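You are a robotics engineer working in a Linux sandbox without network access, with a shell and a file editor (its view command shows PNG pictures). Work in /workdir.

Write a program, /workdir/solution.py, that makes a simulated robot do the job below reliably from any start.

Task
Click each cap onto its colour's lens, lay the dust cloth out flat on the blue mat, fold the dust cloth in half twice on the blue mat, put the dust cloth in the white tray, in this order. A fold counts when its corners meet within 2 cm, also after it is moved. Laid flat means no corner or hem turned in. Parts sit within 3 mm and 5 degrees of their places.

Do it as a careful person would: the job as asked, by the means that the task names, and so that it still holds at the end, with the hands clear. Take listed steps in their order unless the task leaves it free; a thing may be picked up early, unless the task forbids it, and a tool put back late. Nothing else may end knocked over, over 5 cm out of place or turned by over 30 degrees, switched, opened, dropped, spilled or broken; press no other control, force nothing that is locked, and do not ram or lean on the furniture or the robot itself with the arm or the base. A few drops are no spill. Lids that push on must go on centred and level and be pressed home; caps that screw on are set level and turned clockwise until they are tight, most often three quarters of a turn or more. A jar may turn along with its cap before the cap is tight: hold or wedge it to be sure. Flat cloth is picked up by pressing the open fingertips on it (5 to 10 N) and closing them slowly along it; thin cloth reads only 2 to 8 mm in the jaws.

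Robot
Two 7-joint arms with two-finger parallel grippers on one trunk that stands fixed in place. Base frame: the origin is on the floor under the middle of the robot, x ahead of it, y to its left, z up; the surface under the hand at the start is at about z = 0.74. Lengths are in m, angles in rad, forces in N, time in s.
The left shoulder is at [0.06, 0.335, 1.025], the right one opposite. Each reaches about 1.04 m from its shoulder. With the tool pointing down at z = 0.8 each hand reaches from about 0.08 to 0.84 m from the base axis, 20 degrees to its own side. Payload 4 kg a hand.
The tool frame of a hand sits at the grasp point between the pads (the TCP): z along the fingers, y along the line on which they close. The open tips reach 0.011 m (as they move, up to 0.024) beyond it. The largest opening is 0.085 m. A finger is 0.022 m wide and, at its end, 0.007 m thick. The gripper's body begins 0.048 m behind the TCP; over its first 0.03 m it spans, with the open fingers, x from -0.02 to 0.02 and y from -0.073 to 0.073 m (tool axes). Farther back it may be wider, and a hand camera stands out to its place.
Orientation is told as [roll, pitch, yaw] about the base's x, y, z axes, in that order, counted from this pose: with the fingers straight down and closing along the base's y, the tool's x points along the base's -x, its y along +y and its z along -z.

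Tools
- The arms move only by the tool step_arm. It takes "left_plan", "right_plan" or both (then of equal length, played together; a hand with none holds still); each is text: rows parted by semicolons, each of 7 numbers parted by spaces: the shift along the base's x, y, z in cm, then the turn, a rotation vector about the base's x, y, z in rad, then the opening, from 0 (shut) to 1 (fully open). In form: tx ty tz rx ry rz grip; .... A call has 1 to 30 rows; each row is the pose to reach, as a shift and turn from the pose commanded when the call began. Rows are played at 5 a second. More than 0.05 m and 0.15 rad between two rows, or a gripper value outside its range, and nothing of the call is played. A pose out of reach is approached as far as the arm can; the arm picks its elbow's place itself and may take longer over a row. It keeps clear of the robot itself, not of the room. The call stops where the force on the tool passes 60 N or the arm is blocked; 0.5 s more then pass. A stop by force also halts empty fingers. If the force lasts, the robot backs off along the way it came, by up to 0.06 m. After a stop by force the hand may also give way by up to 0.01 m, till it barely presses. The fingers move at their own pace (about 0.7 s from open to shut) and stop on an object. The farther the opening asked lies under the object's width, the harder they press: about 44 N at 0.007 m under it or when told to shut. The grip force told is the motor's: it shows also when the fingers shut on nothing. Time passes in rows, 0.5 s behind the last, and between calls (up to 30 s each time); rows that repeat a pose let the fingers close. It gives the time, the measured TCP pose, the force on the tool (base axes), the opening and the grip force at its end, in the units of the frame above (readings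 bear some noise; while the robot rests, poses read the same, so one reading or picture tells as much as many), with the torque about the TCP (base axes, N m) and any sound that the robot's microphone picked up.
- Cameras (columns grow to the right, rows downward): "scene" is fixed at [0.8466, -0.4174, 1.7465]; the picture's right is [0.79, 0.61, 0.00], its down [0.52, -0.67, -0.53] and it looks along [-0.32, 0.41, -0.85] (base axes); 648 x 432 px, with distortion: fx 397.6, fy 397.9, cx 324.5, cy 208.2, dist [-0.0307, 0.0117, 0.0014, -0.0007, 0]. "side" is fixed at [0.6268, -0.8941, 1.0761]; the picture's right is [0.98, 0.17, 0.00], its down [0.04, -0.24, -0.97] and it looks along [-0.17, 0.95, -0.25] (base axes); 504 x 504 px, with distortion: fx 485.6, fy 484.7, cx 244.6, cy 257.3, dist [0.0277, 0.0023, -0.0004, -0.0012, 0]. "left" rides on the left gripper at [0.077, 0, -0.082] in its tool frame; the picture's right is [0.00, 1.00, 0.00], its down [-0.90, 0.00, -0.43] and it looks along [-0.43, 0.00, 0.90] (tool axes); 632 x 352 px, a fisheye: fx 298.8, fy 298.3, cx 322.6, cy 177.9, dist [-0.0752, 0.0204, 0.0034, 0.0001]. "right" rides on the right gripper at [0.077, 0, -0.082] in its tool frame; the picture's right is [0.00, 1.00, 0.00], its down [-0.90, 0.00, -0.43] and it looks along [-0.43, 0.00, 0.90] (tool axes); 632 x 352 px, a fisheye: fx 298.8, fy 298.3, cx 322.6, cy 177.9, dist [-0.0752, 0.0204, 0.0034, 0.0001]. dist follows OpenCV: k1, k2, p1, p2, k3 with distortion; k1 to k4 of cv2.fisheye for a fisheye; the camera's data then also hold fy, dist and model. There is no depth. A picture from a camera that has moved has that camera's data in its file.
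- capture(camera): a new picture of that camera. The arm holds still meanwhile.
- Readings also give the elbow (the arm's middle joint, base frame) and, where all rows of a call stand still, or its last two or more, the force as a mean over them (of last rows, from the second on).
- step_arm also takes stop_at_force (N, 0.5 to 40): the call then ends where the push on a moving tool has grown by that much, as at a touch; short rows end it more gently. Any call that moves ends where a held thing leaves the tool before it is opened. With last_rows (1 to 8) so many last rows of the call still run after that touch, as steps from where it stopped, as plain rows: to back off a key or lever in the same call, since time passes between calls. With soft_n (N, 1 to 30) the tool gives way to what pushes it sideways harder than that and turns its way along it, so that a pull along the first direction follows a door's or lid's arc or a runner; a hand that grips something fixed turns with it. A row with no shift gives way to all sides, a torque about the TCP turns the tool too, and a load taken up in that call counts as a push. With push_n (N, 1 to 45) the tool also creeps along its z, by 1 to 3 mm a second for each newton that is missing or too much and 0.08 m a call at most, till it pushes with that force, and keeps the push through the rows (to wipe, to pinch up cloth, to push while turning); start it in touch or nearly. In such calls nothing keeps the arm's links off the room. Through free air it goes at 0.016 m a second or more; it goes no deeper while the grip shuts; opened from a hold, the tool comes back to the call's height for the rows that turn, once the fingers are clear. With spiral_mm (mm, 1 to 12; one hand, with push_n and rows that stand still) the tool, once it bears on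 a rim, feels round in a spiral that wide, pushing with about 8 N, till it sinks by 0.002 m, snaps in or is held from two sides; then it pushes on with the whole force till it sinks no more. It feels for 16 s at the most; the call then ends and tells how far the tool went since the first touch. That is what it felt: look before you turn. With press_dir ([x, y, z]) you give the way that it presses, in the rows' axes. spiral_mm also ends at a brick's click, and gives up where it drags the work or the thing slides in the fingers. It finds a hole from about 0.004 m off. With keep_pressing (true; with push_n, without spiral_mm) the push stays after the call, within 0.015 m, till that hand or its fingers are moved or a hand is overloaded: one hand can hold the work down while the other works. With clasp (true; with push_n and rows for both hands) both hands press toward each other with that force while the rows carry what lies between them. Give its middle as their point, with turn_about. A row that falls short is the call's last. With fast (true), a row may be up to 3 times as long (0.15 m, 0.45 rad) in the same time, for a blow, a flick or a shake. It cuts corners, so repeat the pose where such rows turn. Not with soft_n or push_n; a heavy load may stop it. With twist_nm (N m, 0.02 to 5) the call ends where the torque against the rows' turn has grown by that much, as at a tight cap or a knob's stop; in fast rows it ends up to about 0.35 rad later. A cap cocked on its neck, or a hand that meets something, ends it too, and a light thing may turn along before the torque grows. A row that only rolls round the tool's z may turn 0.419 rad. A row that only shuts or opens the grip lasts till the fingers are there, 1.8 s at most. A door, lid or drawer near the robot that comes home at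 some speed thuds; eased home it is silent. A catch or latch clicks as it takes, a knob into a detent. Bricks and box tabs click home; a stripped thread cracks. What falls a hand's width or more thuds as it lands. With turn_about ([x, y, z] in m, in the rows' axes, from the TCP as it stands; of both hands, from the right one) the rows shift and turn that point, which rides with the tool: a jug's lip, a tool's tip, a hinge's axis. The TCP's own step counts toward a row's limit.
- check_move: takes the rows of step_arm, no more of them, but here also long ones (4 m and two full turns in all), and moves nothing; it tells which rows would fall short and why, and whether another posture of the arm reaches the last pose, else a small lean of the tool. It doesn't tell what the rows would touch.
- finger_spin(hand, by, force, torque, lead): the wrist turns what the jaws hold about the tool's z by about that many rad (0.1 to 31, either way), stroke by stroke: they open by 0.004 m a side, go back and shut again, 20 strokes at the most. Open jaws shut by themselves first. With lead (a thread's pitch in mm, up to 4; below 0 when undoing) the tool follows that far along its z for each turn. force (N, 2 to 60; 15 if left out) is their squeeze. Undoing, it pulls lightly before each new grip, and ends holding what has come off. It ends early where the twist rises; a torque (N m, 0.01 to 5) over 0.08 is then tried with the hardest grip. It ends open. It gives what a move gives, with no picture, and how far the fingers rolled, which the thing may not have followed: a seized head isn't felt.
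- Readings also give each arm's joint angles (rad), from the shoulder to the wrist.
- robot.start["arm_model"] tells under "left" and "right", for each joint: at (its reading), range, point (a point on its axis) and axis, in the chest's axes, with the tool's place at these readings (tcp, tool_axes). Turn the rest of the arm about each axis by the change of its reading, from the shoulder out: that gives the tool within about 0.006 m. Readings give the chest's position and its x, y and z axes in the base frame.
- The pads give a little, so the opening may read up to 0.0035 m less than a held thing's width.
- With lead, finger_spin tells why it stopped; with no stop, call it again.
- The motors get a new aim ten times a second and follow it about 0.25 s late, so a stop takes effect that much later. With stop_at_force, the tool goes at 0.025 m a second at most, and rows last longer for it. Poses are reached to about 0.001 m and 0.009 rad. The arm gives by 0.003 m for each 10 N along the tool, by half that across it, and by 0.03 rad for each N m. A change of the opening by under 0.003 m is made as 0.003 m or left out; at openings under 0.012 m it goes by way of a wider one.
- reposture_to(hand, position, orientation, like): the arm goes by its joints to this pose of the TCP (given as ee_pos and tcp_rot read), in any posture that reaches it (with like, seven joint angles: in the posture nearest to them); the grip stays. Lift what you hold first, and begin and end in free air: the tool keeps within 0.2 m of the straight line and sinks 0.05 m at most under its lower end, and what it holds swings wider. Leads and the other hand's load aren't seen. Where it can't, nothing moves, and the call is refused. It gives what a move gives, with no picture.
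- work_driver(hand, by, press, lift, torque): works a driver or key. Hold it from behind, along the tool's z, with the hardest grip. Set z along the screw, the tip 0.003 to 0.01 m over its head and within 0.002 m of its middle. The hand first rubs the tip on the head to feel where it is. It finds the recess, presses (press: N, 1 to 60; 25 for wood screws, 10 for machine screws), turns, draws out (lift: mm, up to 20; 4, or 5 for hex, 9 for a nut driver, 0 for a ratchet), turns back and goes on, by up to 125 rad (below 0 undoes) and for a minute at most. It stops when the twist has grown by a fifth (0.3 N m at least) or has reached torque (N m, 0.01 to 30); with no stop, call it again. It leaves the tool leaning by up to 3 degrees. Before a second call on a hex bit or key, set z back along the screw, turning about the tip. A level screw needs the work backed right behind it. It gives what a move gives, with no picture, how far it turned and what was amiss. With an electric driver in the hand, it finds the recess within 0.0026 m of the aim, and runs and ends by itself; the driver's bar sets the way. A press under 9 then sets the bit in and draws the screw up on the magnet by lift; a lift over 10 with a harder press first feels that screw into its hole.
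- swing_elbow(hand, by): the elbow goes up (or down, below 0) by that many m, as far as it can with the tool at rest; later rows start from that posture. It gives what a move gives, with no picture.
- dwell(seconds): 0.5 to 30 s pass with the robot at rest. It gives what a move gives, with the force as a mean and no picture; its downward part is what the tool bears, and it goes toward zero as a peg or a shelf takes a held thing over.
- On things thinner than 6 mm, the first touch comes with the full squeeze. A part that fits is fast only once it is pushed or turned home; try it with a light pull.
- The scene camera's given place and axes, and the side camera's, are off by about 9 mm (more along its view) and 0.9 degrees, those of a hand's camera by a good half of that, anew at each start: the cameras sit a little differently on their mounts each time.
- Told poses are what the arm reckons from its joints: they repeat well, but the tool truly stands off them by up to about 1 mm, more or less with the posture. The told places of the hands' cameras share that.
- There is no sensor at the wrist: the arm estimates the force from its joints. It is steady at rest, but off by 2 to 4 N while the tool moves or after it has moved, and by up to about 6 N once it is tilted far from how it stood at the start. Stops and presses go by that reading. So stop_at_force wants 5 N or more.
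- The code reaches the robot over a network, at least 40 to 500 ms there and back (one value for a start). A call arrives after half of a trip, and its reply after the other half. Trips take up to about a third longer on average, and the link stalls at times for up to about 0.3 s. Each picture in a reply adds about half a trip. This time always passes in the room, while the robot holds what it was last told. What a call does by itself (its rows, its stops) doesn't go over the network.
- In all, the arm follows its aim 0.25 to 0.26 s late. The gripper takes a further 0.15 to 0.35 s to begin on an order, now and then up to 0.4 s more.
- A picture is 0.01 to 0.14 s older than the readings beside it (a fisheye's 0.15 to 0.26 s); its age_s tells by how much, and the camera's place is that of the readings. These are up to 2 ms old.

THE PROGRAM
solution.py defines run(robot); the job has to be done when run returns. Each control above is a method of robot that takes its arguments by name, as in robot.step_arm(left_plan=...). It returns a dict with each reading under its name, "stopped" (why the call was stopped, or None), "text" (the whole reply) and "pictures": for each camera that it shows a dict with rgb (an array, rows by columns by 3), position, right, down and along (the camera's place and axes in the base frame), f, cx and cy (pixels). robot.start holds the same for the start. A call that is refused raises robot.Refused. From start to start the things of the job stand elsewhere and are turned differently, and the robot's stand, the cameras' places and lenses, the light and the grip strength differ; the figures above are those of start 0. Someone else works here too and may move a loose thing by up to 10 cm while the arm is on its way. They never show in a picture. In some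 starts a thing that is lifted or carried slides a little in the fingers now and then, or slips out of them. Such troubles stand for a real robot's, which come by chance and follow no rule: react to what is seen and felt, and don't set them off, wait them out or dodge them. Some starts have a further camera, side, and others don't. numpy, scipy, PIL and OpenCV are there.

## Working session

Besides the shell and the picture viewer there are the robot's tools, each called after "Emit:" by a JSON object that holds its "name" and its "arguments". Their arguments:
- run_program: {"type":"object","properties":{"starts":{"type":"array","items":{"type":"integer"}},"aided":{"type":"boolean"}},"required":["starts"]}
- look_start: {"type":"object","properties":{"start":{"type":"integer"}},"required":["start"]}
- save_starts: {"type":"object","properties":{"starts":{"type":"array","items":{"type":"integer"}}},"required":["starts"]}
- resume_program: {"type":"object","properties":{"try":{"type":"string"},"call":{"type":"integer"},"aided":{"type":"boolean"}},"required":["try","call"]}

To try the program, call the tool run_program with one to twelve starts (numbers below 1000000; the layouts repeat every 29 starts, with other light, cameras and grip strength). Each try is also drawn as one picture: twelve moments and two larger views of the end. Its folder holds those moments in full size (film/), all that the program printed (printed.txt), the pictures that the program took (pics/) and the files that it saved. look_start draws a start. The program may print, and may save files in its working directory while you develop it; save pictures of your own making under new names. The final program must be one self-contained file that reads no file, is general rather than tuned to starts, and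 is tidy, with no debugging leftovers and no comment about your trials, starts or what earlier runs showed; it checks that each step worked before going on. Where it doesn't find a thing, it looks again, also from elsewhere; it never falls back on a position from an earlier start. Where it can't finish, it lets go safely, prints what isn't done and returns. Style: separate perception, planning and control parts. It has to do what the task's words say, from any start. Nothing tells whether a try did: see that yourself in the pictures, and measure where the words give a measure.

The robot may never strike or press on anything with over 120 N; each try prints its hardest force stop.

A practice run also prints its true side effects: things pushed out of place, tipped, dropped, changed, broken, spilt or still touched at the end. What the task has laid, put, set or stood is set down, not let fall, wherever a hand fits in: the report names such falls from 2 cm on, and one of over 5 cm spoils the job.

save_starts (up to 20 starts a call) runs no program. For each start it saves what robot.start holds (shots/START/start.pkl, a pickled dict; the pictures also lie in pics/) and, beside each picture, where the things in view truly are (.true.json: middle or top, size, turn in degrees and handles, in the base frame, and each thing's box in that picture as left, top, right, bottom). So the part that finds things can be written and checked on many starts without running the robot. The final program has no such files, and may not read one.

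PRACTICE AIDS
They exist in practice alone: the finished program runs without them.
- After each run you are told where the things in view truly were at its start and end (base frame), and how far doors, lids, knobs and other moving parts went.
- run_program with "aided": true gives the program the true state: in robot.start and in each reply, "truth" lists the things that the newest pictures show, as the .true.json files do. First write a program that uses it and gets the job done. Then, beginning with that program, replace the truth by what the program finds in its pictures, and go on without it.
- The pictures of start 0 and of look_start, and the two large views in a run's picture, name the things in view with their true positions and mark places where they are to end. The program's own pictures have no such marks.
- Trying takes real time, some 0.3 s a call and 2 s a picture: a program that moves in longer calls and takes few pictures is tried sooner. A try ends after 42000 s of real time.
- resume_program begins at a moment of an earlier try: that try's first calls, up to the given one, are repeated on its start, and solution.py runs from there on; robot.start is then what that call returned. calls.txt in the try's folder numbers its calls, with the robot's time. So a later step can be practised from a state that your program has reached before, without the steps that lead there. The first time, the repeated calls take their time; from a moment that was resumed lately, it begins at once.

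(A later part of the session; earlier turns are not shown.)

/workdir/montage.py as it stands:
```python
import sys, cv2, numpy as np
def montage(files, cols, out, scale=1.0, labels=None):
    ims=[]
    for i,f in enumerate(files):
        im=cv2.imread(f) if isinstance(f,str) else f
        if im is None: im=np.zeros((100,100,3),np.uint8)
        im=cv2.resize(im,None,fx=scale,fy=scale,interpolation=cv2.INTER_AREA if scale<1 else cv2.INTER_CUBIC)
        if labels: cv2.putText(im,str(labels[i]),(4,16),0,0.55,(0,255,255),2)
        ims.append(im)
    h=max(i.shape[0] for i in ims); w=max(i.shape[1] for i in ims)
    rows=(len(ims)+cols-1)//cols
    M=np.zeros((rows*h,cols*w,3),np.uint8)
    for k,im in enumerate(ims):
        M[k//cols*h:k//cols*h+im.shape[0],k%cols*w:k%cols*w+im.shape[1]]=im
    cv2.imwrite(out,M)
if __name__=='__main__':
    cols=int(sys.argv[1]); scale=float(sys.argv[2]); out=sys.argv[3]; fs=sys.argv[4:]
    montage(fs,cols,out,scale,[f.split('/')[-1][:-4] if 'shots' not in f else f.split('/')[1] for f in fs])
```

```bash
cd /workdir; python3 - <<'E'
import json,pickle,numpy as np,glob
for s in range(32):
    T={}
    for f in glob.glob(f'shots/{s}/pics/*.true.json'):
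        for x in json.load(open(f))['things']: T.setdefault(x['name'],{}).update(x)
    d=pickle.load(open(f'shots/{s}/start.pkl','rb'))
    c=T['dust cloth']
    m=T['blue mat'];tr=T['white tray']
    print(s,'mat',m.get('top',m),m.get('yaw'),'tray',tr.get('top',tr),tr.get('yaw'),'open',c.get('lies_open'), len(d['pictures']), 'L',d['left_ee_pos'],d['left_tcp_rot'],'R',d['right_ee_pos'],d['right_tcp_rot'])
    print('    caps',[(n.split()[0],x['centre'][:2]) for n,x in T.items() if 'cap' in n], [n for n in T if 'cap' not in n][3:])
    print('    own',c.get('own_corners'))
E
```

```text
0 mat [0.675, 0.09, 0.742] -90.0 tray [0.618, 0.49, 0.744] -83.0 open 0.39 4 L [0.5244, 0.143, 1.0247] [0.002, 0.0, 0.0] R [0.4761, -0.263, 1.0565] [0.0, -0.002, -0.002]
    caps [('purple', [0.678, -0.304]), ('red', [0.549, -0.31]), ('yellow', [0.474, -0.306]), ('green', [0.754, -0.298]), ('blue', [0.472, -0.378])] ['chamber cover', 'scrap tray']
    own [[0.472, -0.053, 0.743], [0.631, -0.012, 0.743], [0.796, 0.29, 0.761], [0.654, 0.249, 0.743]]
1 mat [0.675, -0.06, 0.742] -90.0 tray [0.643, 0.329, 0.744] -85.0 open 0.39 4 L [0.3758, 0.0194, 0.9988] [0.002, -0.002, 0.0] R [0.4587, -0.3728, 1.0182] [0.0, 0.0, 0.0]
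    caps [('purple', [0.628, -0.434]), ('red', [0.605, -0.488]), ('yellow', [0.453, -0.407]), ('green', [0.717, -0.48]), ('blue', [0.522, -0.451])] ['chamber cover']
    own [[0.548, -0.199, 0.743], [0.708, -0.161, 0.743], [0.881, 0.137, 0.761], [0.736, 0.1, 0.743]]
2 mat [0.675, -0.06, 0.742] -90.0 tray [0.658, 0.339, 0.744] -93.0 open 0.39 4 L [0.3757, 0.0133, 1.0088] [-0.002, -0.002, 0.0] R [0.4415, -0.4042, 1.088] [-0.002, 0.0, 0.0]
    caps [('purple', [0.605, -0.489]), ('red', [0.674, -0.447]), ('yellow', [0.461, -0.474]), ('green', [0.743, -0.454]), ('blue', [0.536, -0.446])] ['chamber cover']
    own [[0.497, -0.265, 0.743], [0.652, -0.212, 0.743], [0.798, 0.099, 0.763], [0.656, 0.049, 0.743]]
3 mat [0.675, 0.04, 0.742] -90.0 tray [0.673, 0.436, 0.744] -91.0 open 0.38 4 L [0.4481, 0.1023, 1.0667] [0.0, 0.0, 0.002] R [0.4775, -0.3777, 1.017] [0.0, -0.001, 0.0]
    caps [('purple', [0.68, -0.404]), ('red', [0.59, -0.352]), ('yellow', [0.658, -0.336]), ('green', [0.749, -0.363]), ('blue', [0.487, -0.395])] ['chamber cover', 'scrap tray']
    own [[0.51, -0.122, 0.743], [0.657, -0.049, 0.743], [0.758, 0.28, 0.761], [0.627, 0.211, 0.743]]
4 mat [0.675, -0.06, 0.742] -90.0 tray [0.59, 0.328, 0.744] -94.0 open 0.39 4 L [0.376, -0.0105, 1.0041] [0.0, 0.0, 0.0] R [0.5247, -0.4701, 1.052] [0.0, 0.0, 0.0]
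    caps [('purple', [0.671, -0.426]), ('red', [0.643, -0.478]), ('yellow', [0.497, -0.482]), ('green', [0.738, -0.486]), ('blue', [0.562, -0.482])] ['chamber cover', 'scrap tray']
    own [[0.506, -0.194, 0.743], [0.668, -0.167, 0.743], [0.862, 0.118, 0.761], [0.715, 0.091, 0.743]]
5 mat [0.675, -0.06, 0.742] -90.0 tray [0.597, 0.33, 0.744] -93.0 open 0.39 4 L [0.539, 0.0702, 1.095] [0.0, 0.0, 0.002] R [0.5112, -0.5254, 1.0439] [0.0, -0.002, 0.0]
    caps [('purple', [0.689, -0.5]), ('red', [0.638, -0.474]), ('yellow', [0.476, -0.456]), ('green', [0.747, -0.465]), ('blue', [0.55, -0.464])] ['chamber cover', 'scrap tray']
    own [[0.527, -0.262, 0.743], [0.684, -0.214, 0.743], [0.839, 0.092, 0.763], [0.696, 0.047, 0.743]]
6 mat [0.675, -0.11, 0.742] -90.0 tray [0.72, 0.288, 0.744] -89.0 open 0.39 4 L [0.3742, -0.0331, 1.0032] [0.001, 0.002, 0.0] R [0.4824, -0.5771, 1.0081] [0.0, 0.0, 0.0]
    caps [('purple', [0.639, -0.476]), ('red', [0.642, -0.535]), ('yellow', [0.476, -0.527]), ('green', [0.753, -0.498]), ('blue', [0.537, -0.498])] ['chamber cover', 'scrap tray']
    own [[0.54, -0.264, 0.743], [0.694, -0.205, 0.743], [0.821, 0.115, 0.762], [0.683, 0.057, 0.743]]
7 mat [0.675, -0.11, 0.742] -90.0 tray [0.675, 0.291, 0.744] -87.0 open 0.39 4 L [0.376, -0.0041, 1.0155] [0.0, 0.0, -0.002] R [0.4902, -0.571, 1.0236] [0.0, 0.0, -0.001]
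    caps [('purple', [0.68, -0.535]), ('red', [0.608, -0.531]), ('yellow', [0.454, -0.494]), ('green', [0.766, -0.503]), ('blue', [0.524, -0.535])] ['chamber cover', 'scrap tray']
    own [[0.561, -0.318, 0.743], [0.692, -0.219, 0.743], [0.725, 0.125, 0.762], [0.61, 0.031, 0.743]]
8 mat [0.675, 0.09, 0.742] -90.0 tray [0.592, 0.49, 0.744] -88.0 open 0.39 4 L [0.4486, 0.1006, 1.0914] [0.0, -0.002, -0.001] R [0.3597, -0.6946, 1.0108] [0.0, 0.0, 0.0]
    caps [('purple', [0.692, -0.31]), ('red', [0.477, -0.403]), ('yellow', [0.51, -0.294]), ('green', [0.762, -0.327]), ('blue', [0.573, -0.312])] ['chamber cover', 'ceramic reflector']
    own [[0.528, -0.075, 0.743], [0.683, -0.023, 0.743], [0.826, 0.291, 0.76], [0.685, 0.24, 0.743]]
9 mat [0.675, -0.06, 0.742] -90.0 tray [0.581, 0.329, 0.744] -91.0 open 0.39 4 L [0.3759, 0.0061, 1.0256] [0.0, 0.0, 0.002] R [0.5132, -0.5632, 1.0516] [0.0, 0.0, 0.0]
    caps [('purple', [0.485, -0.581]), ('red', [0.679, -0.479]), ('yellow', [0.658, -0.418]), ('green', [0.75, -0.443]), ('blue', [0.543, -0.479])] ['chamber cover', 'scrap tray']
    own [[0.515, -0.236, 0.743], [0.662, -0.167, 0.743], [0.77, 0.16, 0.762], [0.636, 0.094, 0.743]]
10 mat [0.675, -0.01, 0.742] -90.0 tray [0.602, 0.39, 0.744] -89.0 open 0.39 4 L [0.4552, 0.0666, 1.0506] [0.0, 0.0, 0.0] R [0.51, -0.4087, 1.0759] [0.0, -0.002, 0.002]
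    caps [('purple', [0.492, -0.493]), ('red', [0.463, -0.393]), ('yellow', [0.538, -0.421]), ('green', [0.746, -0.416]), ('blue', [0.662, -0.394])] ['chamber cover', 'scrap tray']
    own [[0.554, -0.204, 0.743], [0.687, -0.106, 0.743], [0.722, 0.237, 0.761], [0.605, 0.144, 0.743]]
11 mat [0.675, 0.04, 0.742] -90.0 tray [0.603, 0.418, 0.744] -91.0 open 0.38 4 L [0.5256, 0.1376, 1.0111] [0.0, -0.002, 0.0] R [0.4678, -0.3881, 1.0139] [0.0, 0.0, 0.0]
    caps [('purple', [0.668, -0.382]), ('red', [0.583, -0.361]), ('yellow', [0.457, -0.303]), ('green', [0.515, -0.344]), ('blue', [0.478, -0.424])] ['chamber cover', 'scrap tray']
    own [[0.534, -0.18, 0.743], [0.676, -0.097, 0.743], [0.76, 0.236, 0.761], [0.631, 0.159, 0.743]]
12 mat [0.675, -0.01, 0.742] -90.0 tray [0.64, 0.403, 0.744] -91.0 open 0.39 4 L [0.3756, 0.0261, 1.0062] [0.0, 0.0, 0.0] R [0.4842, -0.4529, 1.0487] [-0.002, 0.0, 0.0]
    caps [('purple', [0.64, -0.492]), ('red', [0.678, -0.404]), ('yellow', [0.484, -0.451]), ('green', [0.744, -0.415]), ('blue', [0.585, -0.412])] ['chamber cover', 'scrap tray']
    own [[0.62, -0.258, 0.743], [0.764, -0.175, 0.743], [0.842, 0.159, 0.762], [0.714, 0.082, 0.743]]
13 mat [0.675, -0.01, 0.742] -90.0 tray [0.646, 0.384, 0.744] -96.0 open 0.39 4 L [0.5425, 0.0298, 1.0917] [0.0, 0.0, 0.0] R [0.4993, -0.4019, 1.0608] [-0.002, -0.002, 0.0]
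    caps [('purple', [0.667, -0.4]), ('red', [0.607, -0.423]), ('yellow', [0.455, -0.392]), ('green', [0.742, -0.405]), ('blue', [0.541, -0.421])] ['chamber cover', 'scrap tray']
    own [[0.489, -0.154, 0.743], [0.65, -0.119, 0.743], [0.825, 0.176, 0.761], [0.682, 0.14, 0.743]]
14 mat [0.675, -0.11, 0.742] -90.0 tray [0.654, 0.273, 0.744] -86.0 open 0.39 4 L [0.374, -0.0388, 1.0155] [0.0, 0.0, 0.0] R [0.4974, -0.5647, 1.0267] [0.0, 0.0, 0.0]
    caps [('purple', [0.658, -0.553]), ('red', [0.624, -0.489]), ('yellow', [0.485, -0.549]), ('green', [0.723, -0.531]), ('blue', [0.567, -0.509])] ['chamber cover', 'scrap tray']
    own [[0.536, -0.346, 0.743], [0.671, -0.251, 0.743], [0.716, 0.092, 0.761], [0.597, 0.001, 0.743]]
15 mat [0.675, 0.04, 0.742] -90.0 tray [0.623, 0.428, 0.744] -96.0 open 0.39 4 L [0.4396, 0.1358, 1.0909] [0.0, 0.0, 0.0] R [0.4793, -0.2569, 1.0724] [0.0, -0.002, 0.0]
    caps [('purple', [0.767, -0.327]), ('red', [0.717, -0.381]), ('yellow', [0.521, -0.349]), ('green', [0.631, -0.349]), ('blue', [0.485, -0.419])] ['chamber cover']
    own [[0.611, -0.18, 0.743], [0.752, -0.093, 0.743], [0.816, 0.244, 0.763], [0.692, 0.162, 0.743]]
16 mat [0.675, -0.06, 0.742] -90.0 tray [0.58, 0.315, 0.744] -90.0 open 0.38 4 L [0.5426, 0.0228, 1.0668] [0.0, 0.002, 0.0] R [0.4555, -0.4313, 1.0442] [0.0, -0.002, 0.0]
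    caps [('purple', [0.706, -0.499]), ('red', [0.452, -0.415]), ('yellow', [0.492, -0.471]), ('green', [0.705, -0.439]), ('blue', [0.552, -0.482])] ['chamber cover', 'scrap tray']
    own [[0.581, -0.241, 0.743], [0.729, -0.167, 0.743], [0.83, 0.16, 0.762], [0.697, 0.092, 0.743]]
17 mat [0.675, 0.09, 0.742] -90.0 tray [0.649, 0.485, 0.744] -91.0 open 0.38 4 L [0.4444, 0.1178, 1.1033] [0.0, 0.0, 0.0] R [0.4193, -0.1904, 1.0918] [0.003, -0.002, -0.004]
    caps [('purple', [0.741, -0.307]), ('red', [0.626, -0.312]), ('yellow', [0.471, -0.359]), ('green', [0.684, -0.345]), ('blue', [0.558, -0.326])] []
    own [[0.528, -0.148, 0.743], [0.673, -0.072, 0.743], [0.766, 0.26, 0.762], [0.635, 0.188, 0.743]]
18 mat [0.675, 0.09, 0.742] -90.0 tray [0.613, 0.477, 0.744] -92.0 open 0.39 4 L [0.5195, 0.1591, 1.0039] [0.0, 0.0, 0.002] R [0.479, -0.2572, 1.0631] [0.002, -0.002, 0.004]
    caps [('purple', [0.727, -0.337]), ('red', [0.519, -0.385]), ('yellow', [0.534, -0.296]), ('green', [0.755, -0.277]), ('blue', [0.658, -0.305])] ['chamber cover']
    own [[0.506, -0.074, 0.743], [0.669, -0.048, 0.743], [0.872, 0.226, 0.765], [0.718, 0.208, 0.743]]
19 mat [0.675, 0.04, 0.742] -90.0 tray [0.661, 0.414, 0.744] -90.0 open 0.38 4 L [0.5213, 0.1521, 1.0216] [0.0, 0.0, -0.002] R [0.5403, -0.3948, 1.0226] [0.0, -0.002, 0.0]
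    caps [('purple', [0.697, -0.362]), ('red', [0.475, -0.321]), ('yellow', [0.464, -0.442]), ('green', [0.627, -0.381]), ('blue', [0.546, -0.368])] ['chamber cover', 'scrap tray', 'microscope leaflet']
    own [[0.575, -0.207, 0.743], [0.704, -0.106, 0.743], [0.732, 0.238, 0.761], [0.619, 0.142, 0.743]]
20 mat [0.675, 0.04, 0.742] -90.0 tray [0.613, 0.445, 0.744] -89.0 open 0.39 4 L [0.4408, 0.1304, 1.0393] [0.0, 0.0, 0.0] R [0.491, -0.3902, 1.0122] [0.0, 0.0, 0.0]
    caps [('purple', [0.679, -0.394]), ('red', [0.584, -0.353]), ('yellow', [0.474, -0.479]), ('green', [0.746, -0.381]), ('blue', [0.493, -0.363])] ['chamber cover', 'scrap tray']
    own [[0.486, -0.178, 0.743], [0.635, -0.114, 0.743], [0.755, 0.211, 0.76], [0.618, 0.148, 0.743]]
21 mat [0.675, -0.01, 0.742] -90.0 tray [0.629, 0.379, 0.744] -88.0 open 0.39 4 L [0.5425, 0.0335, 1.0735] [0.0, 0.0, 0.0] R [0.5077, -0.482, 1.0539] [0.0, 0.0, 0.0]
    caps [('purple', [0.69, -0.371]), ('red', [0.614, -0.418]), ('yellow', [0.455, -0.388]), ('green', [0.677, -0.439]), ('blue', [0.513, -0.452])] ['chamber cover', 'scrap tray']
    own [[0.552, -0.195, 0.743], [0.706, -0.146, 0.743], [0.856, 0.166, 0.761], [0.714, 0.117, 0.743]]
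22 mat [0.675, 0.09, 0.742] -90.0 tray [0.582, 0.48, 0.744] -90.0 open 0.39 4 L [0.4418, 0.1282, 1.0952] [0.0, 0.0, -0.002] R [0.4868, -0.2428, 1.0733] [0.0, -0.002, -0.002]
    caps [('purple', [0.686, -0.349]), ('red', [0.636, -0.276]), ('yellow', [0.502, -0.295]), ('green', [0.758, -0.297]), ('blue', [0.577, -0.314])] ['chamber cover']
    own [[0.531, -0.133, 0.743], [0.678, -0.063, 0.743], [0.788, 0.265, 0.762], [0.653, 0.198, 0.743]]
23 mat [0.675, -0.06, 0.742] -90.0 tray [0.698, 0.343, 0.744] -88.0 open 0.38 4 L [0.5414, 0.0463, 1.0933] [0.0, 0.0, 0.0] R [0.4859, -0.5211, 1.0806] [0.0, 0.0, -0.002]
    caps [('purple', [0.77, -0.499]), ('red', [0.753, -0.433]), ('yellow', [0.481, -0.471]), ('green', [0.671, -0.453]), ('blue', [0.569, -0.453])] ['chamber cover', 'scrap tray']
    own [[0.587, -0.256, 0.743], [0.718, -0.159, 0.743], [0.754, 0.185, 0.762], [0.638, 0.092, 0.743]]
24 mat [0.675, 0.09, 0.742] -90.0 tray [0.649, 0.489, 0.744] -89.0 open 0.39 4 L [0.5058, 0.1991, 1.0501] [0.0, 0.0, 0.0] R [0.4539, -0.2997, 1.0654] [0.0, -0.002, -0.002]
    caps [('purple', [0.737, -0.281]), ('red', [0.675, -0.32]), ('yellow', [0.489, -0.391]), ('green', [0.75, -0.342]), ('blue', [0.565, -0.327])] ['chamber cover', 'scrap tray']
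    own [[0.553, -0.098, 0.743], [0.712, -0.061, 0.743], [0.885, 0.237, 0.761], [0.74, 0.2, 0.743]]
25 mat [0.675, -0.06, 0.742] -90.0 tray [0.684, 0.352, 0.744] -89.0 open 0.39 4 L [0.3755, 0.027, 1.0494] [0.0, 0.0, 0.0] R [0.4172, -0.3494, 1.1025] [0.002, -0.003, -0.004]
    caps [('purple', [0.623, -0.453]), ('red', [0.569, -0.445]), ('yellow', [0.502, -0.459]), ('green', [0.691, -0.459]), ('blue', [0.493, -0.573])] []
    own [[0.606, -0.287, 0.743], [0.75, -0.205, 0.743], [0.829, 0.131, 0.761], [0.701, 0.053, 0.743]]
26 mat [0.675, 0.09, 0.742] -90.0 tray [0.68, 0.485, 0.744] -87.0 open 0.39 4 L [0.4492, 0.098, 1.0531] [0.0, 0.002, 0.0] R [0.462, -0.2859, 1.0922] [0.0, 0.0, 0.0]
    caps [('purple', [0.732, -0.282]), ('red', [0.648, -0.287]), ('yellow', [0.447, -0.266]), ('green', [0.497, -0.421]), ('blue', [0.566, -0.297])] ['chamber cover']
    own [[0.485, -0.102, 0.743], [0.642, -0.056, 0.743], [0.8, 0.25, 0.761], [0.658, 0.205, 0.743]]
27 mat [0.675, 0.09, 0.742] -90.0 tray [0.662, 0.487, 0.744] -97.0 open 0.39 4 L [0.5217, 0.1524, 1.0048] [0.0, 0.0, 0.0] R [0.494, -0.2277, 1.0625] [0.0, -0.002, -0.002]
    caps [('purple', [0.71, -0.295]), ('red', [0.644, -0.343]), ('yellow', [0.477, -0.295]), ('green', [0.766, -0.296]), ('blue', [0.505, -0.397])] ['chamber cover']
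    own [[0.493, -0.085, 0.743], [0.639, -0.018, 0.743], [0.752, 0.31, 0.761], [0.619, 0.244, 0.743]]
28 mat [0.675, -0.06, 0.742] -90.0 tray [0.69, 0.333, 0.744] -93.0 open 0.38 4 L [0.3764, -0.0108, 1.0494] [0.0, -0.002, 0.0] R [0.4452, -0.4416, 1.1046] [0.0, 0.0, 0.0]
    caps [('purple', [0.635, -0.489]), ('red', [0.568, -0.475]), ('yellow', [0.488, -0.599]), ('green', [0.743, -0.475]), ('blue', [0.467, -0.454])] ['chamber cover']
    own [[0.55, -0.241, 0.743], [0.7, -0.178, 0.743], [0.824, 0.144, 0.762], [0.687, 0.083, 0.743]]
29 mat [0.675, 0.09, 0.742] -90.0 tray [0.618, 0.49, 0.744] -83.0 open 0.39 4 L [0.5207, 0.1544, 1.0157] [0.0, -0.002, 0.0] R [0.4758, -0.2628, 1.0348] [0.0, 0.0, 0.0]
    caps [('purple', [0.678, -0.304]), ('red', [0.549, -0.31]), ('yellow', [0.474, -0.306]), ('green', [0.754, -0.298]), ('blue', [0.472, -0.378])] ['chamber cover', 'scrap tray']
    own [[0.472, -0.053, 0.743], [0.631, -0.012, 0.743], [0.796, 0.29, 0.761], [0.654, 0.249, 0.743]]
30 mat [0.675, -0.06, 0.742] -90.0 tray [0.643, 0.329, 0.744] -85.0 open 0.39 4 L [0.4541, 0.0733, 1.0929] [-0.002, 0.0, 0.0] R [0.5235, -0.4054, 1.0572] [0.0, -0.002, 0.0]
    caps [('purple', [0.628, -0.434]), ('red', [0.605, -0.488]), ('yellow', [0.453, -0.407]), ('green', [0.717, -0.48]), ('blue', [0.522, -0.451])] ['chamber cover', 'scrap tray']
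    own [[0.548, -0.199, 0.743], [0.708, -0.161, 0.743], [0.881, 0.137, 0.761], [0.736, 0.1, 0.743]]
31 mat [0.675, -0.06, 0.742] -90.0 tray [0.658, 0.339, 0.744] -93.0 open 0.39 4 L [0.3755, 0.0179, 1.0377] [0.0, 0.0, 0.0] R [0.5278, -0.5251, 1.0209] [0.0, -0.002, 0.0]
    caps [('purple', [0.605, -0.489]), ('red', [0.674, -0.447]), ('yellow', [0.461, -0.474]), ('green', [0.743, -0.454]), ('blue', [0.536, -0.446])] ['chamber cover', 'scrap tray', 'microscope leaflet']
    own [[0.497, -0.265, 0.743], [0.652, -0.212, 0.743], [0.798, 0.099, 0.763], [0.656, 0.049, 0.743]]
```

```bash
cd /workdir; python3 montage.py 3 1 v/m1.png $(for i in 0 1 2 3 4 5 6 7 8 9 10 11; do echo shots/$i/pics/000_left.png; done);python3 montage.py 3 1 v/m2.png $(for i in 0 1 2 3 4 5 6 7 8 9 10 11; do echo shots/$i/pics/000_right.png; done)
```

```text
(no output)
```

View /workdir/v/m1.png

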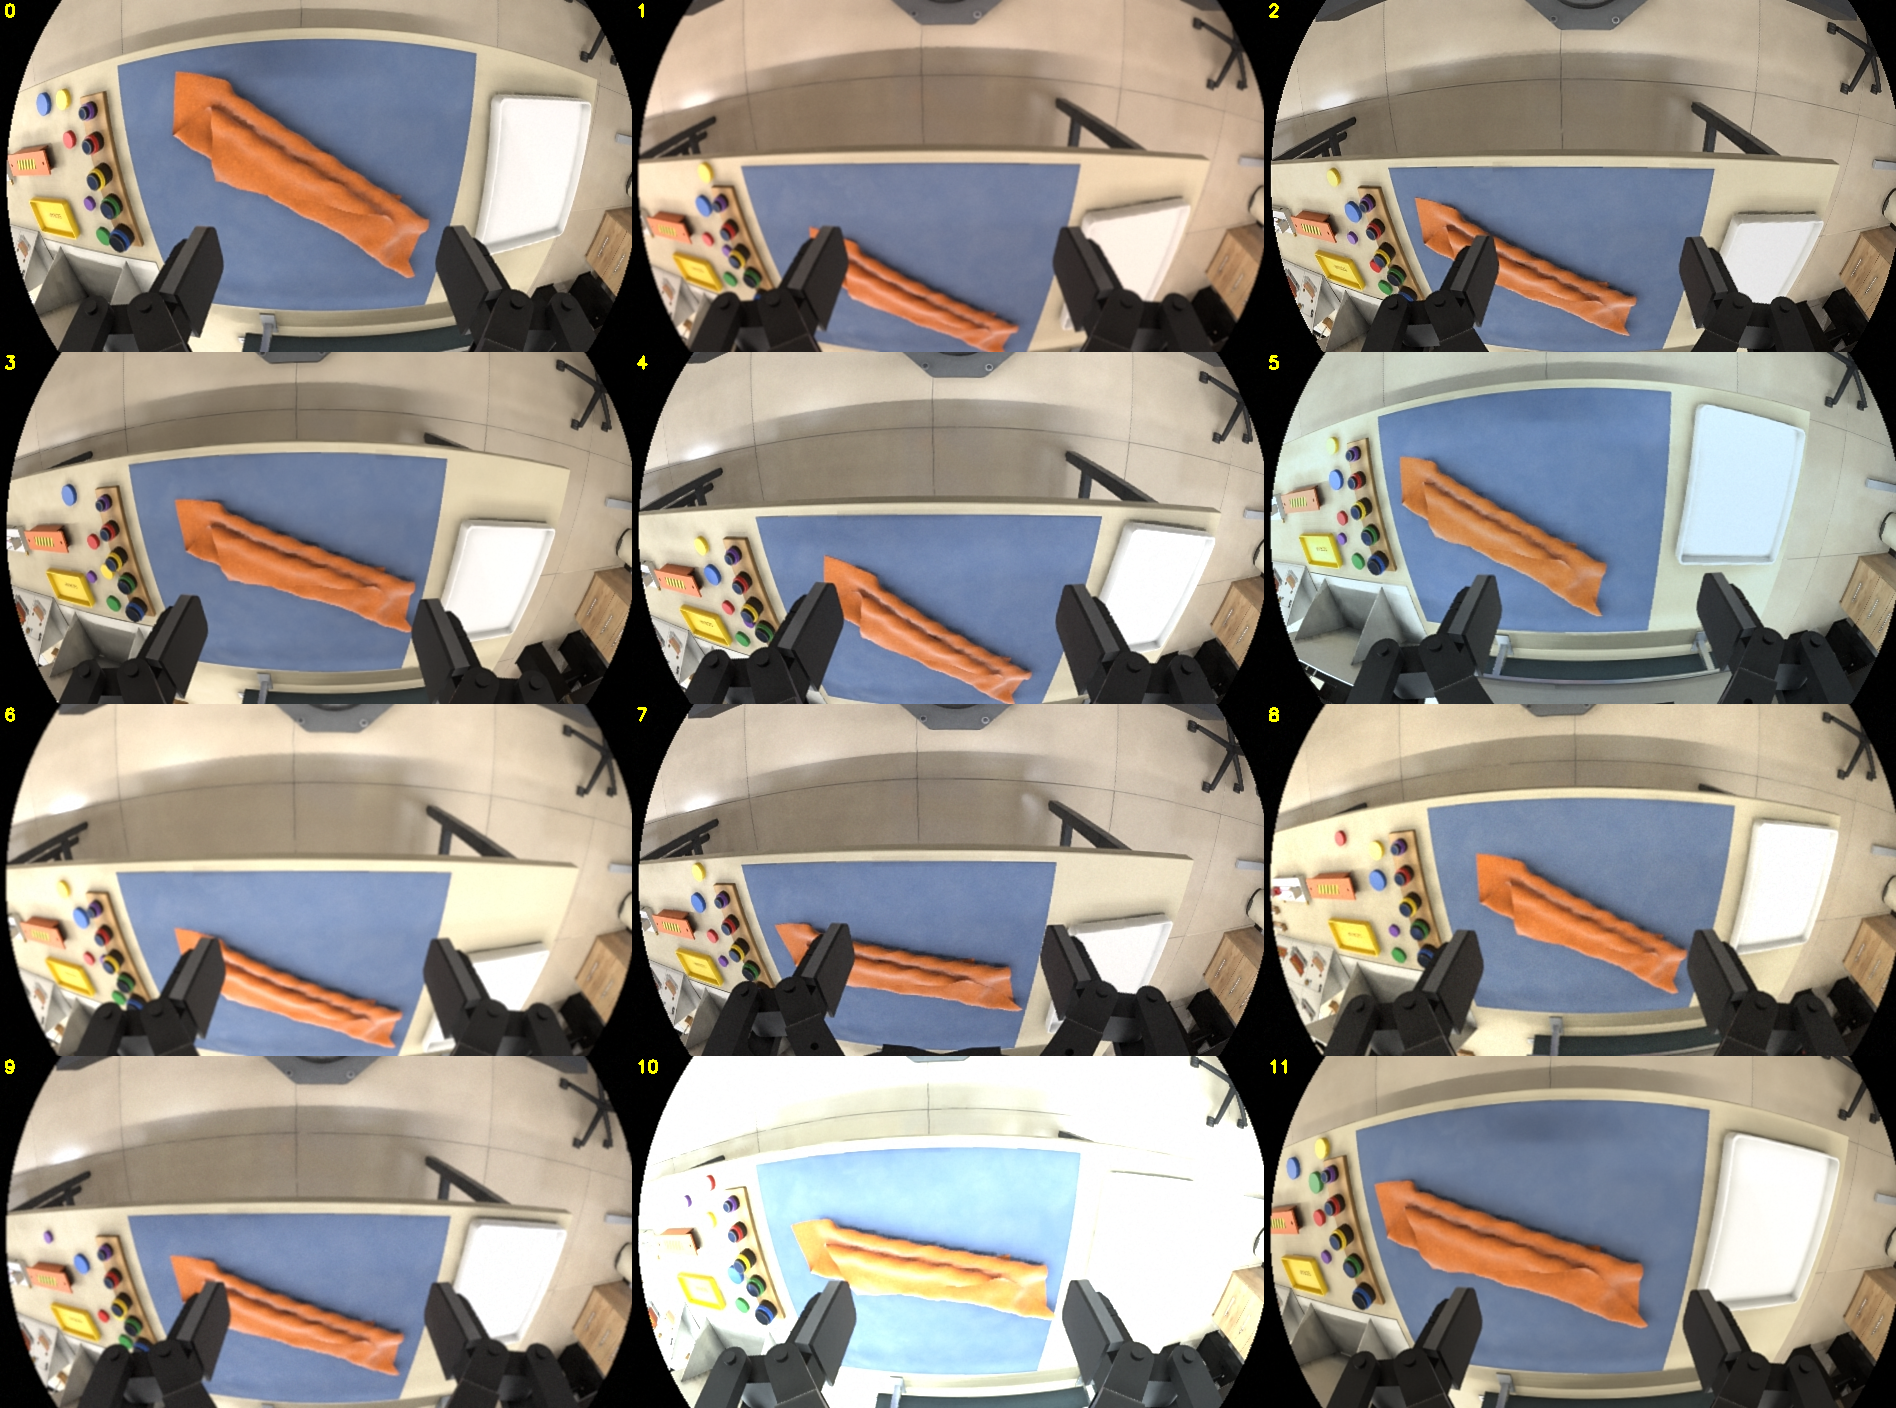

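View /workdir/v/m2.png

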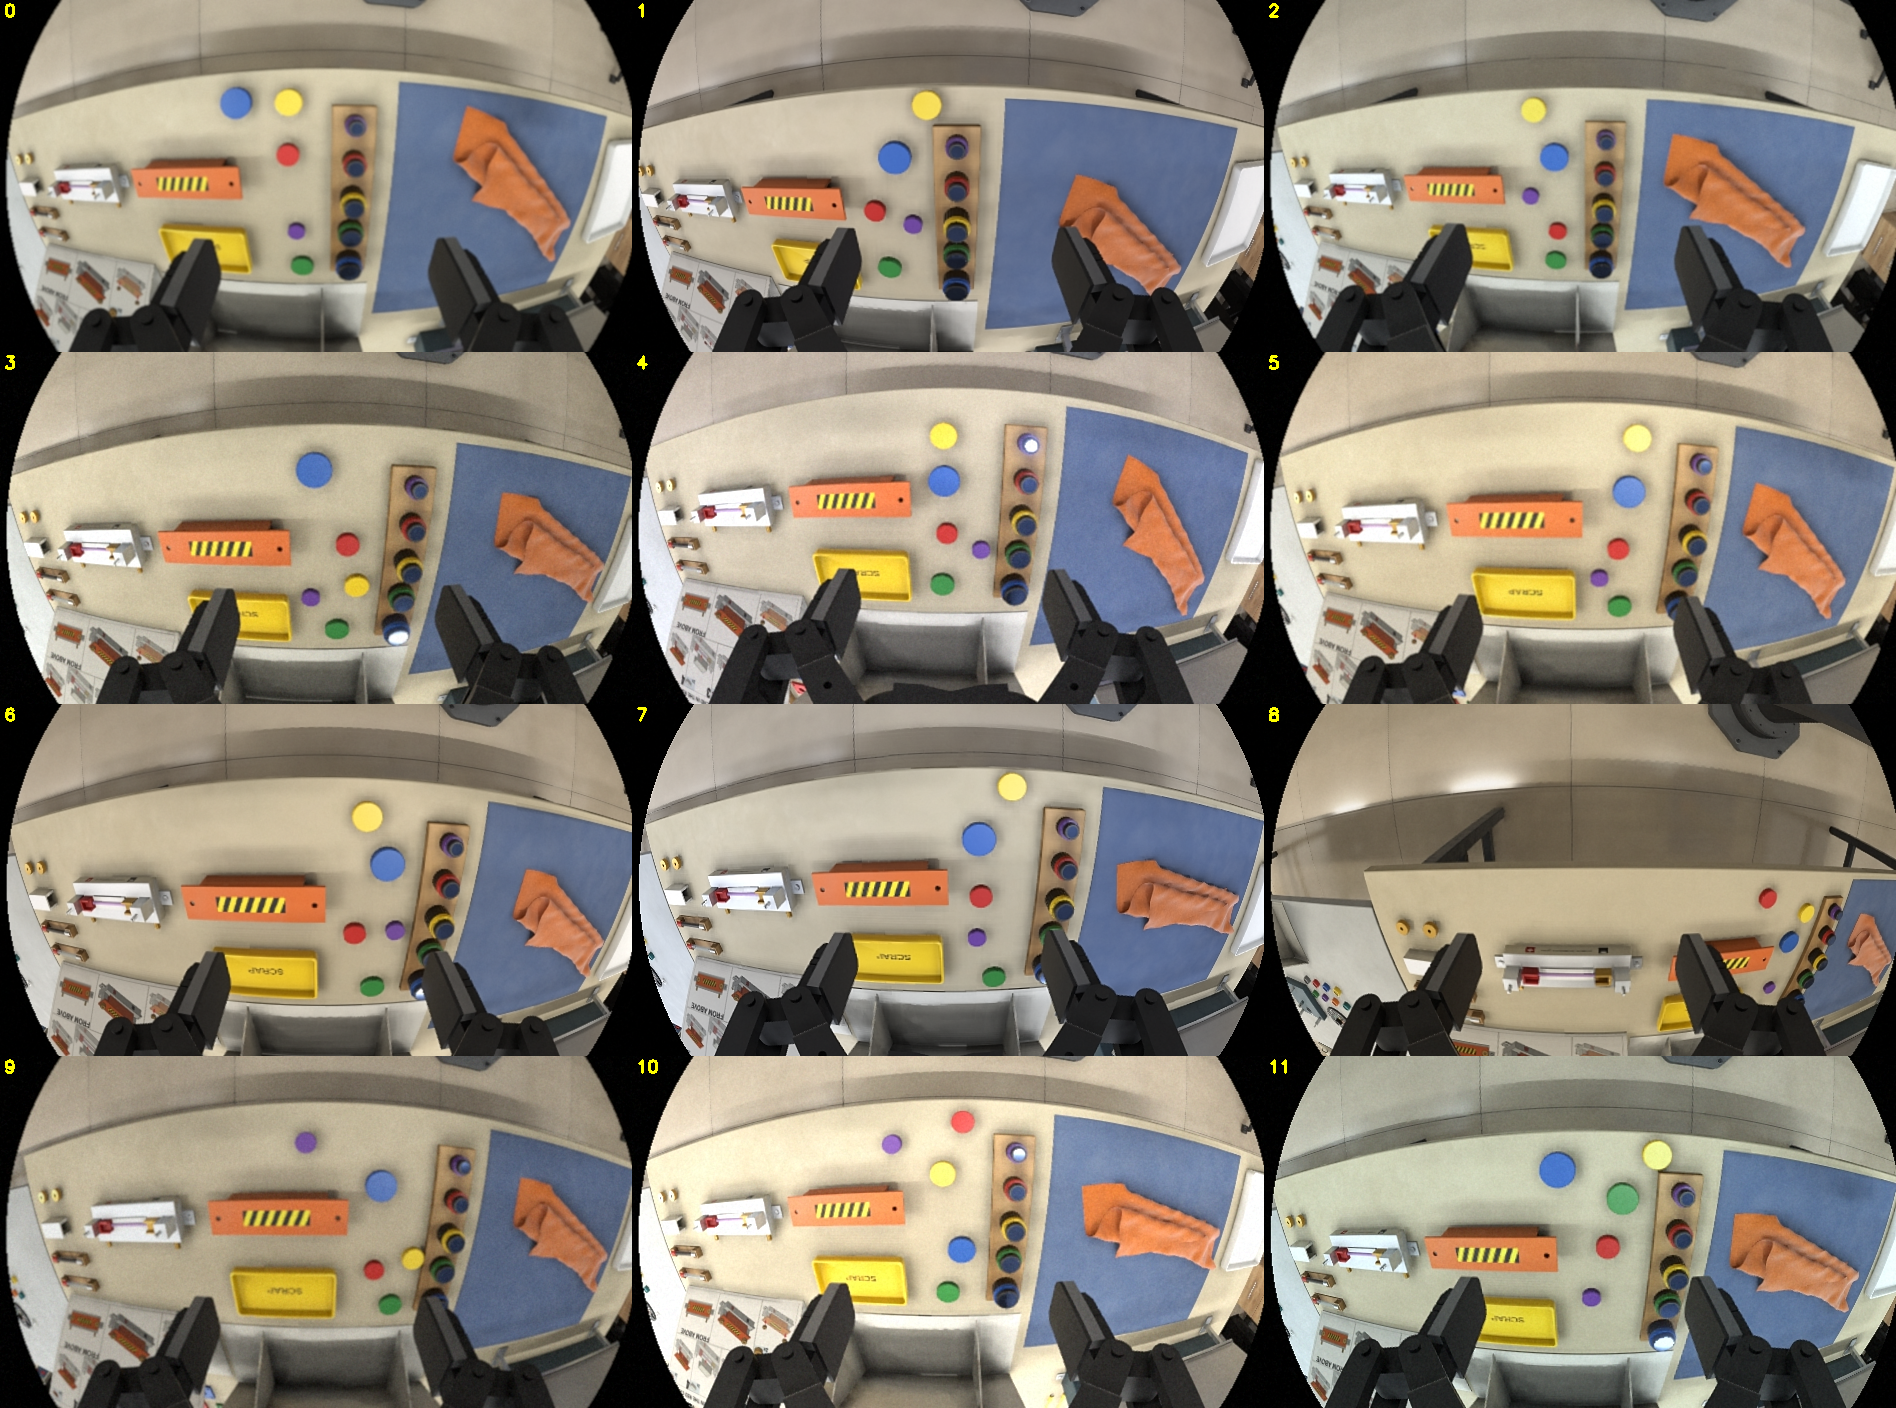

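```bash
cd /workdir; mkdir -p dev; cat > dev/base0.py <<'E'
import time, os, pickle
import numpy as np, cv2
from scipy.spatial.transform import Rotation as Rot, Slerp
R0=np.diag([-1.,1.,-1.])
def rot_of(rpy): return Rot.from_euler('xyz',rpy).as_matrix()@R0
HANDS=('left','right')
class Arms:
    def __init__(s,robot):
        s.r=robot; s.last=robot.start; s.grip={h:min(1,robot.start[h+'_width']/0.085) for h in HANDS}
    def pos(s,h): return np.array(s.last[h+'_ee_pos'],float)
    def R(s,h): return rot_of(s.last[h+'_tcp_rot'])
    def play(s,rows,**kw):
        n=max(len(v) for v in rows.values())
        for i in range(0,n,30):
            plans={}
            for h,v in rows.items():
                v=v+[v[-1]]*(n-len(v))
                p0,Ra=s.pos(h),s.R(h)
                plans[h+'_plan']='; '.join(' '.join('%.4f'%x for x in [*(100*(p-p0)),*Rot.from_matrix(R@Ra.T).as_rotvec(),g]) for p,R,g in v[i:i+30])
                s.grip[h]=v[i:i+30][-1][2]
            t=time.time()
            s.last=s.r.step_arm(**plans,**kw)
            print('step',round(time.time()-t,1),'s t',s.last['time_s'],s.last['stopped'],list(s.last.get('pictures',{})),{h:(s.last[h+'_ee_pos'],s.last[h+'_tcp_rot'],s.last[h+'_force'],s.last[h+'_width']) for h in rows})
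            if s.last['stopped']: break
        return s.last
    def move(s,step=0.04,astep=0.13,**tg):
        kw={k:tg.pop(k) for k in list(tg) if k not in HANDS}
        n=1
        for h,(p,R,g) in tg.items():
            n=max(n,np.linalg.norm(np.array(p)-s.pos(h))/step,Rot.from_matrix(R@s.R(h).T).magnitude()/astep)
        n=int(np.ceil(n)); rows={}
        for h,(p,R,g) in tg.items():
            p0,Ra=s.pos(h),s.R(h); rv=Rot.from_matrix(R@Ra.T).as_rotvec()
            rows[h]=[(p0+(np.array(p)-p0)*k/n,Rot.from_rotvec(rv*k/n).as_matrix()@Ra,s.grip[h] if g is None else g) for k in range(1,n+1)]
        return s.play(rows,**kw)
    def cap(s,c):
        t=time.time(); r=s.r.capture(camera=c); print('cap',c,round(time.time()-t,1),r.get('time_s'))
        return r
def truth(r):
    return {t['name']:t for t in (r.get('truth') or [])}
E
cat dev/base0.py > solution.py; cat >> solution.py <<'E'
def run(robot):
    print(os.getcwd(), os.listdir('.'))
    print(robot.start['truth'])
    A=Arms(robot)
    r=A.move(right=([0.55,-0.21,0.88],rot_of([0,0,0]),1),left=([0.6,0.25,1.05],rot_of([0,0,0]),1))
    print(r['text']); print(r.keys())
    r=A.cap('right'); print(r['text']); print(r.keys())
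    A.move(right=([0.70,-0.21,0.88],rot_of([0,0,0]),1))
    A.cap('right')
    A.move(right=([0.60,-0.25,0.84],rot_of([0,0,-1.57]),1))
    A.cap('right')
    A.move(right=([0.60,-0.25,0.90],rot_of([0,0,0]),1))
    A.move(right=([0.57,-0.03,0.84],rot_of([0,0,0]),1),left=([0.74,0.27,0.84],rot_of([0,0,0]),1))
    A.cap('right');A.cap('left')
    A.move(right=([0.5,-0.3,1.0],rot_of([0,0,0]),1),left=([0.62,0.12,0.95],rot_of([0,0.3,0]),1))
    A.cap('left')
E
```

```text
(no output)
```

Emit:
{"name": "run_program", "arguments": {"starts": [0], "aided": true}}

```text
start 0: the program ran to its end; ended at 18 s after 12 calls; force stops 0; side effects: none; picture: runs/003_start0/film.png
truly, at the start (base frame, m): purple lens cap middle [0.678, -0.304, 0.746], turned -99.0 degrees; red lens cap middle [0.549, -0.31, 0.746], turned -93.0 degrees; yellow lens cap middle [0.474, -0.306, 0.746], turned -72.0 degrees; green lens cap middle [0.754, -0.298, 0.746], turned -80.0 degrees; blue lens cap middle [0.472, -0.378, 0.746], turned 99.0 degrees; dust cloth middle [0.632, 0.123, 0.751], its own corners [[0.472, -0.053, 0.743], [0.631, -0.012, 0.743], [0.796, 0.29, 0.761], [0.654, 0.249, 0.743]], 39% lying open; blue mat top [0.675, 0.09, 0.742], turned -90.0 degrees; white tray top [0.618, 0.49, 0.744], turned -83.0 degrees; chamber cover middle [0.58, -0.47, 0.757], turned -90.0 degrees; scrap tray middle [0.72, -0.47, 0.751], turned -90.0 degrees
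truly, at the end (base frame, m): purple lens cap middle [0.678, -0.304, 0.746], turned -99.0 degrees; red lens cap middle [0.549, -0.31, 0.746], turned -93.0 degrees; yellow lens cap middle [0.474, -0.306, 0.746], turned -72.0 degrees; green lens cap middle [0.754, -0.298, 0.746], turned -80.0 degrees; blue lens cap middle [0.472, -0.378, 0.746], turned 99.0 degrees; dust cloth middle [0.632, 0.123, 0.751], its own corners [[0.472, -0.053, 0.743], [0.631, -0.012, 0.743], [0.796, 0.29, 0.761], [0.654, 0.249, 0.743]], 39% lying open; blue mat top [0.675, 0.09, 0.742], turned -90.0 degrees; white tray top [0.618, 0.49, 0.744], turned -83.0 degrees; chamber cover middle [0.58, -0.47, 0.757], turned -90.0 degrees; scrap tray middle [0.72, -0.47, 0.751], turned -90.0 degrees; white tray middle [0.618, 0.49, 0.755], turned -83.0 degrees
 0.751], 'size': [0.165, 0.09, 0.022], 'yaw': -90.0, 'tilt': 0, 'foot_top_z': [0.74, 0.762]}]
step 1.2 s t 1.7 None [] {'right': ([0.5502, -0.2097, 0.8799], [0.0, 0.002, 0.0], [-0.1, 0.2, 1.0], 0.0853), 'left': ([0.6001, 0.2509, 1.0494], [-0.002, 0.002, 0.0], [-0.3, -1.5, 1.5], 0.0853)}
time_s: 1.7
left_ee_pos: [0.6001, 0.2509, 1.0494]
left_tcp_rot: [-0.002, 0.002, 0.0]
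left_force: [-0.3, -1.5, 1.5]
left_ft_torque: [0.17, -0.04, -0.03]
left_width: 0.0853
left_grip_force: 0.1
left_joint angles: [-0.15, 0.661, -0.639, 1.021, 0.374, 1.564, 2.758]
left_elbow: [0.3119, 0.3751, 1.3589]
right_ee_pos: [0.5502, -0.2097, 0.8799]
right_tcp_rot: [0.0, 0.002, 0.0]
right_force: [-0.1, 0.2, 1.0]
right_ft_torque: [0.27, -0.17, 0.09]
right_width: 0.0853
right_grip_force: 0.1
right_joint angles: [-0.255, 0.81, -0.89, 1.524, 0.668, 1.136, 2.368]
right_elbow: [0.3491, -0.413, 1.3191]
left joints allow a turn about the tool's z of: [0.349, -6.283]
right joints allow a turn about the tool's z of: [6.283, -1.047]
chest position: [0.0, 0.0002, 1.0249]
chest axes: [[1.0, 0.0001, 0.0001], [-0.0001, 1.0, 0.0], [-0.0001, 0.0, 1.0]]
dict_keys(['stopped', 'text', 'time_s', 'left_ee_pos', 'left_tcp_rot', 'left_force', 'left_ft_torque', 'left_width', 'left_grip_force', 'left_joint angles', 'left_elbow', 'right_ee_pos', 'right_tcp_rot', 'right_force', 'right_ft_torque', 'right_width', 'right_grip_force', 'right_joint angles', 'right_elbow', "left joints allow a turn about the tool's z of", "right joints allow a turn about the tool's z of", 'chest position', 'chest axes', 'truth', 'pictures'])
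cap right 1.0 None
taken
dict_keys(['stopped', 'text', 'taken', 'truth', 'pictures'])
step 1.2 s t 3.9 None [] {'right': ([0.6995, -0.2103, 0.8797], [0.0, 0.0, 0.0], [0.2, 0.7, -1.0], 0.0853)}
cap right 1.1 None
step 2.2 s t 7.7 None [] {'right': ([0.6002, -0.2502, 0.8404], [-0.002, -0.004, -1.571], [1.0, -0.8, 0.8], 0.0853)}
cap right 1.2 None
step 2.6 s t 11.5 None [] {'right': ([0.5995, -0.25, 0.8997], [0.002, 0.002, 0.005], [-0.7, -0.1, -0.5], 0.0853)}
step 1.6 s t 13.7 None [] {'right': ([0.5704, -0.0299, 0.8403], [-0.002, 0.0, 0.002], [0.2, -2.7, 1.0], 0.0853), 'left': ([0.7407, 0.2697, 0.841], [0.002, 0.002, -0.002], [-0.7, -0.8, 2.1], 0.0853)}
cap right 1.1 None
cap left 1.0 None
step 1.8 s t 17.2 None [] {'right': ([0.4997, -0.2999, 1.0003], [0.002, 0.0, -0.007], [0.5, 1.2, 1.2], 0.0853), 'left': ([0.6194, 0.1209, 0.9496], [-0.003, 0.295, 0.004], [-1.1, 0.0, 0.8], 0.0853)}
cap left 0.9 None
```

```bash
cd /workdir; ls runs/003_start0 runs/003_start0/*/; head -c 600 runs/003_start0/printed.txt; cat runs/003_start0/calls.txt; python3 montage.py 2 1.5 v/m1.png runs/003_start0/pics/00[1-9]*.png
```

```text
runs/003_start0:
calls.txt
film
film.png
pics
printed.txt
solution.py

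runs/003_start0/film/:
00_0s.png
01_0s.png
02_8s.png
03_8s.png
04_8s.png
05_8s.png
06_14s.png
07_14s.png
08_14s.png
09_14s.png
10_18s.png
11_18s.png

runs/003_start0/pics/:
000_left.json
000_left.png
000_right.json
000_right.png
000_scene.json
000_scene.png
000_side.json
000_side.png
002_right.json
002_right.png
004_right.json
004_right.png
007_right.json
007_right.png
011_right.json
011_right.png
012_left.json
012_left.png
014_left.json
014_left.png
/workdir/runs/003_start0 ['.link', 'solution.py', 'printed.txt', 'pics']
[{'name': 'purple lens cap', 'centre': [0.678, -0.304, 0.746], 'size': [0.028, 0.028, 0.012], 'yaw': -99.0, 'tilt': 0, 'foot_top_z': [0.74, 0.752]}, {'name': 'red lens cap', 'centre': [0.549, -0.31, 0.746], 'size': [0.032, 0.032, 0.012], 'yaw': -93.0, 'tilt': 0, 'foot_top_z': [0.74, 0.752]}, {'name': 'yellow lens cap', 'centre': [0.474, -0.306, 0.746], 'size': [0.036, 0.036, 0.012], 'yaw': -72.0, 'tilt': 0, 'foot_top_z': [0.74, 0.752]}, {'name': 'green lens cap', 'centre': [0.754, -0.298, 0.746], 'size': [0.04, 0.04, 0.011 1.7 s step_arm
2 2.0 s capture
3 3.9 s step_arm
4 4.1 s capture
5 7.7 s step_arm
6 7.9 s capture
7 11.5 s step_arm
8 13.7 s step_arm
9 14.0 s capture
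10 14.4 s capture
11 17.2 s step_arm
12 17.5 s capture
```

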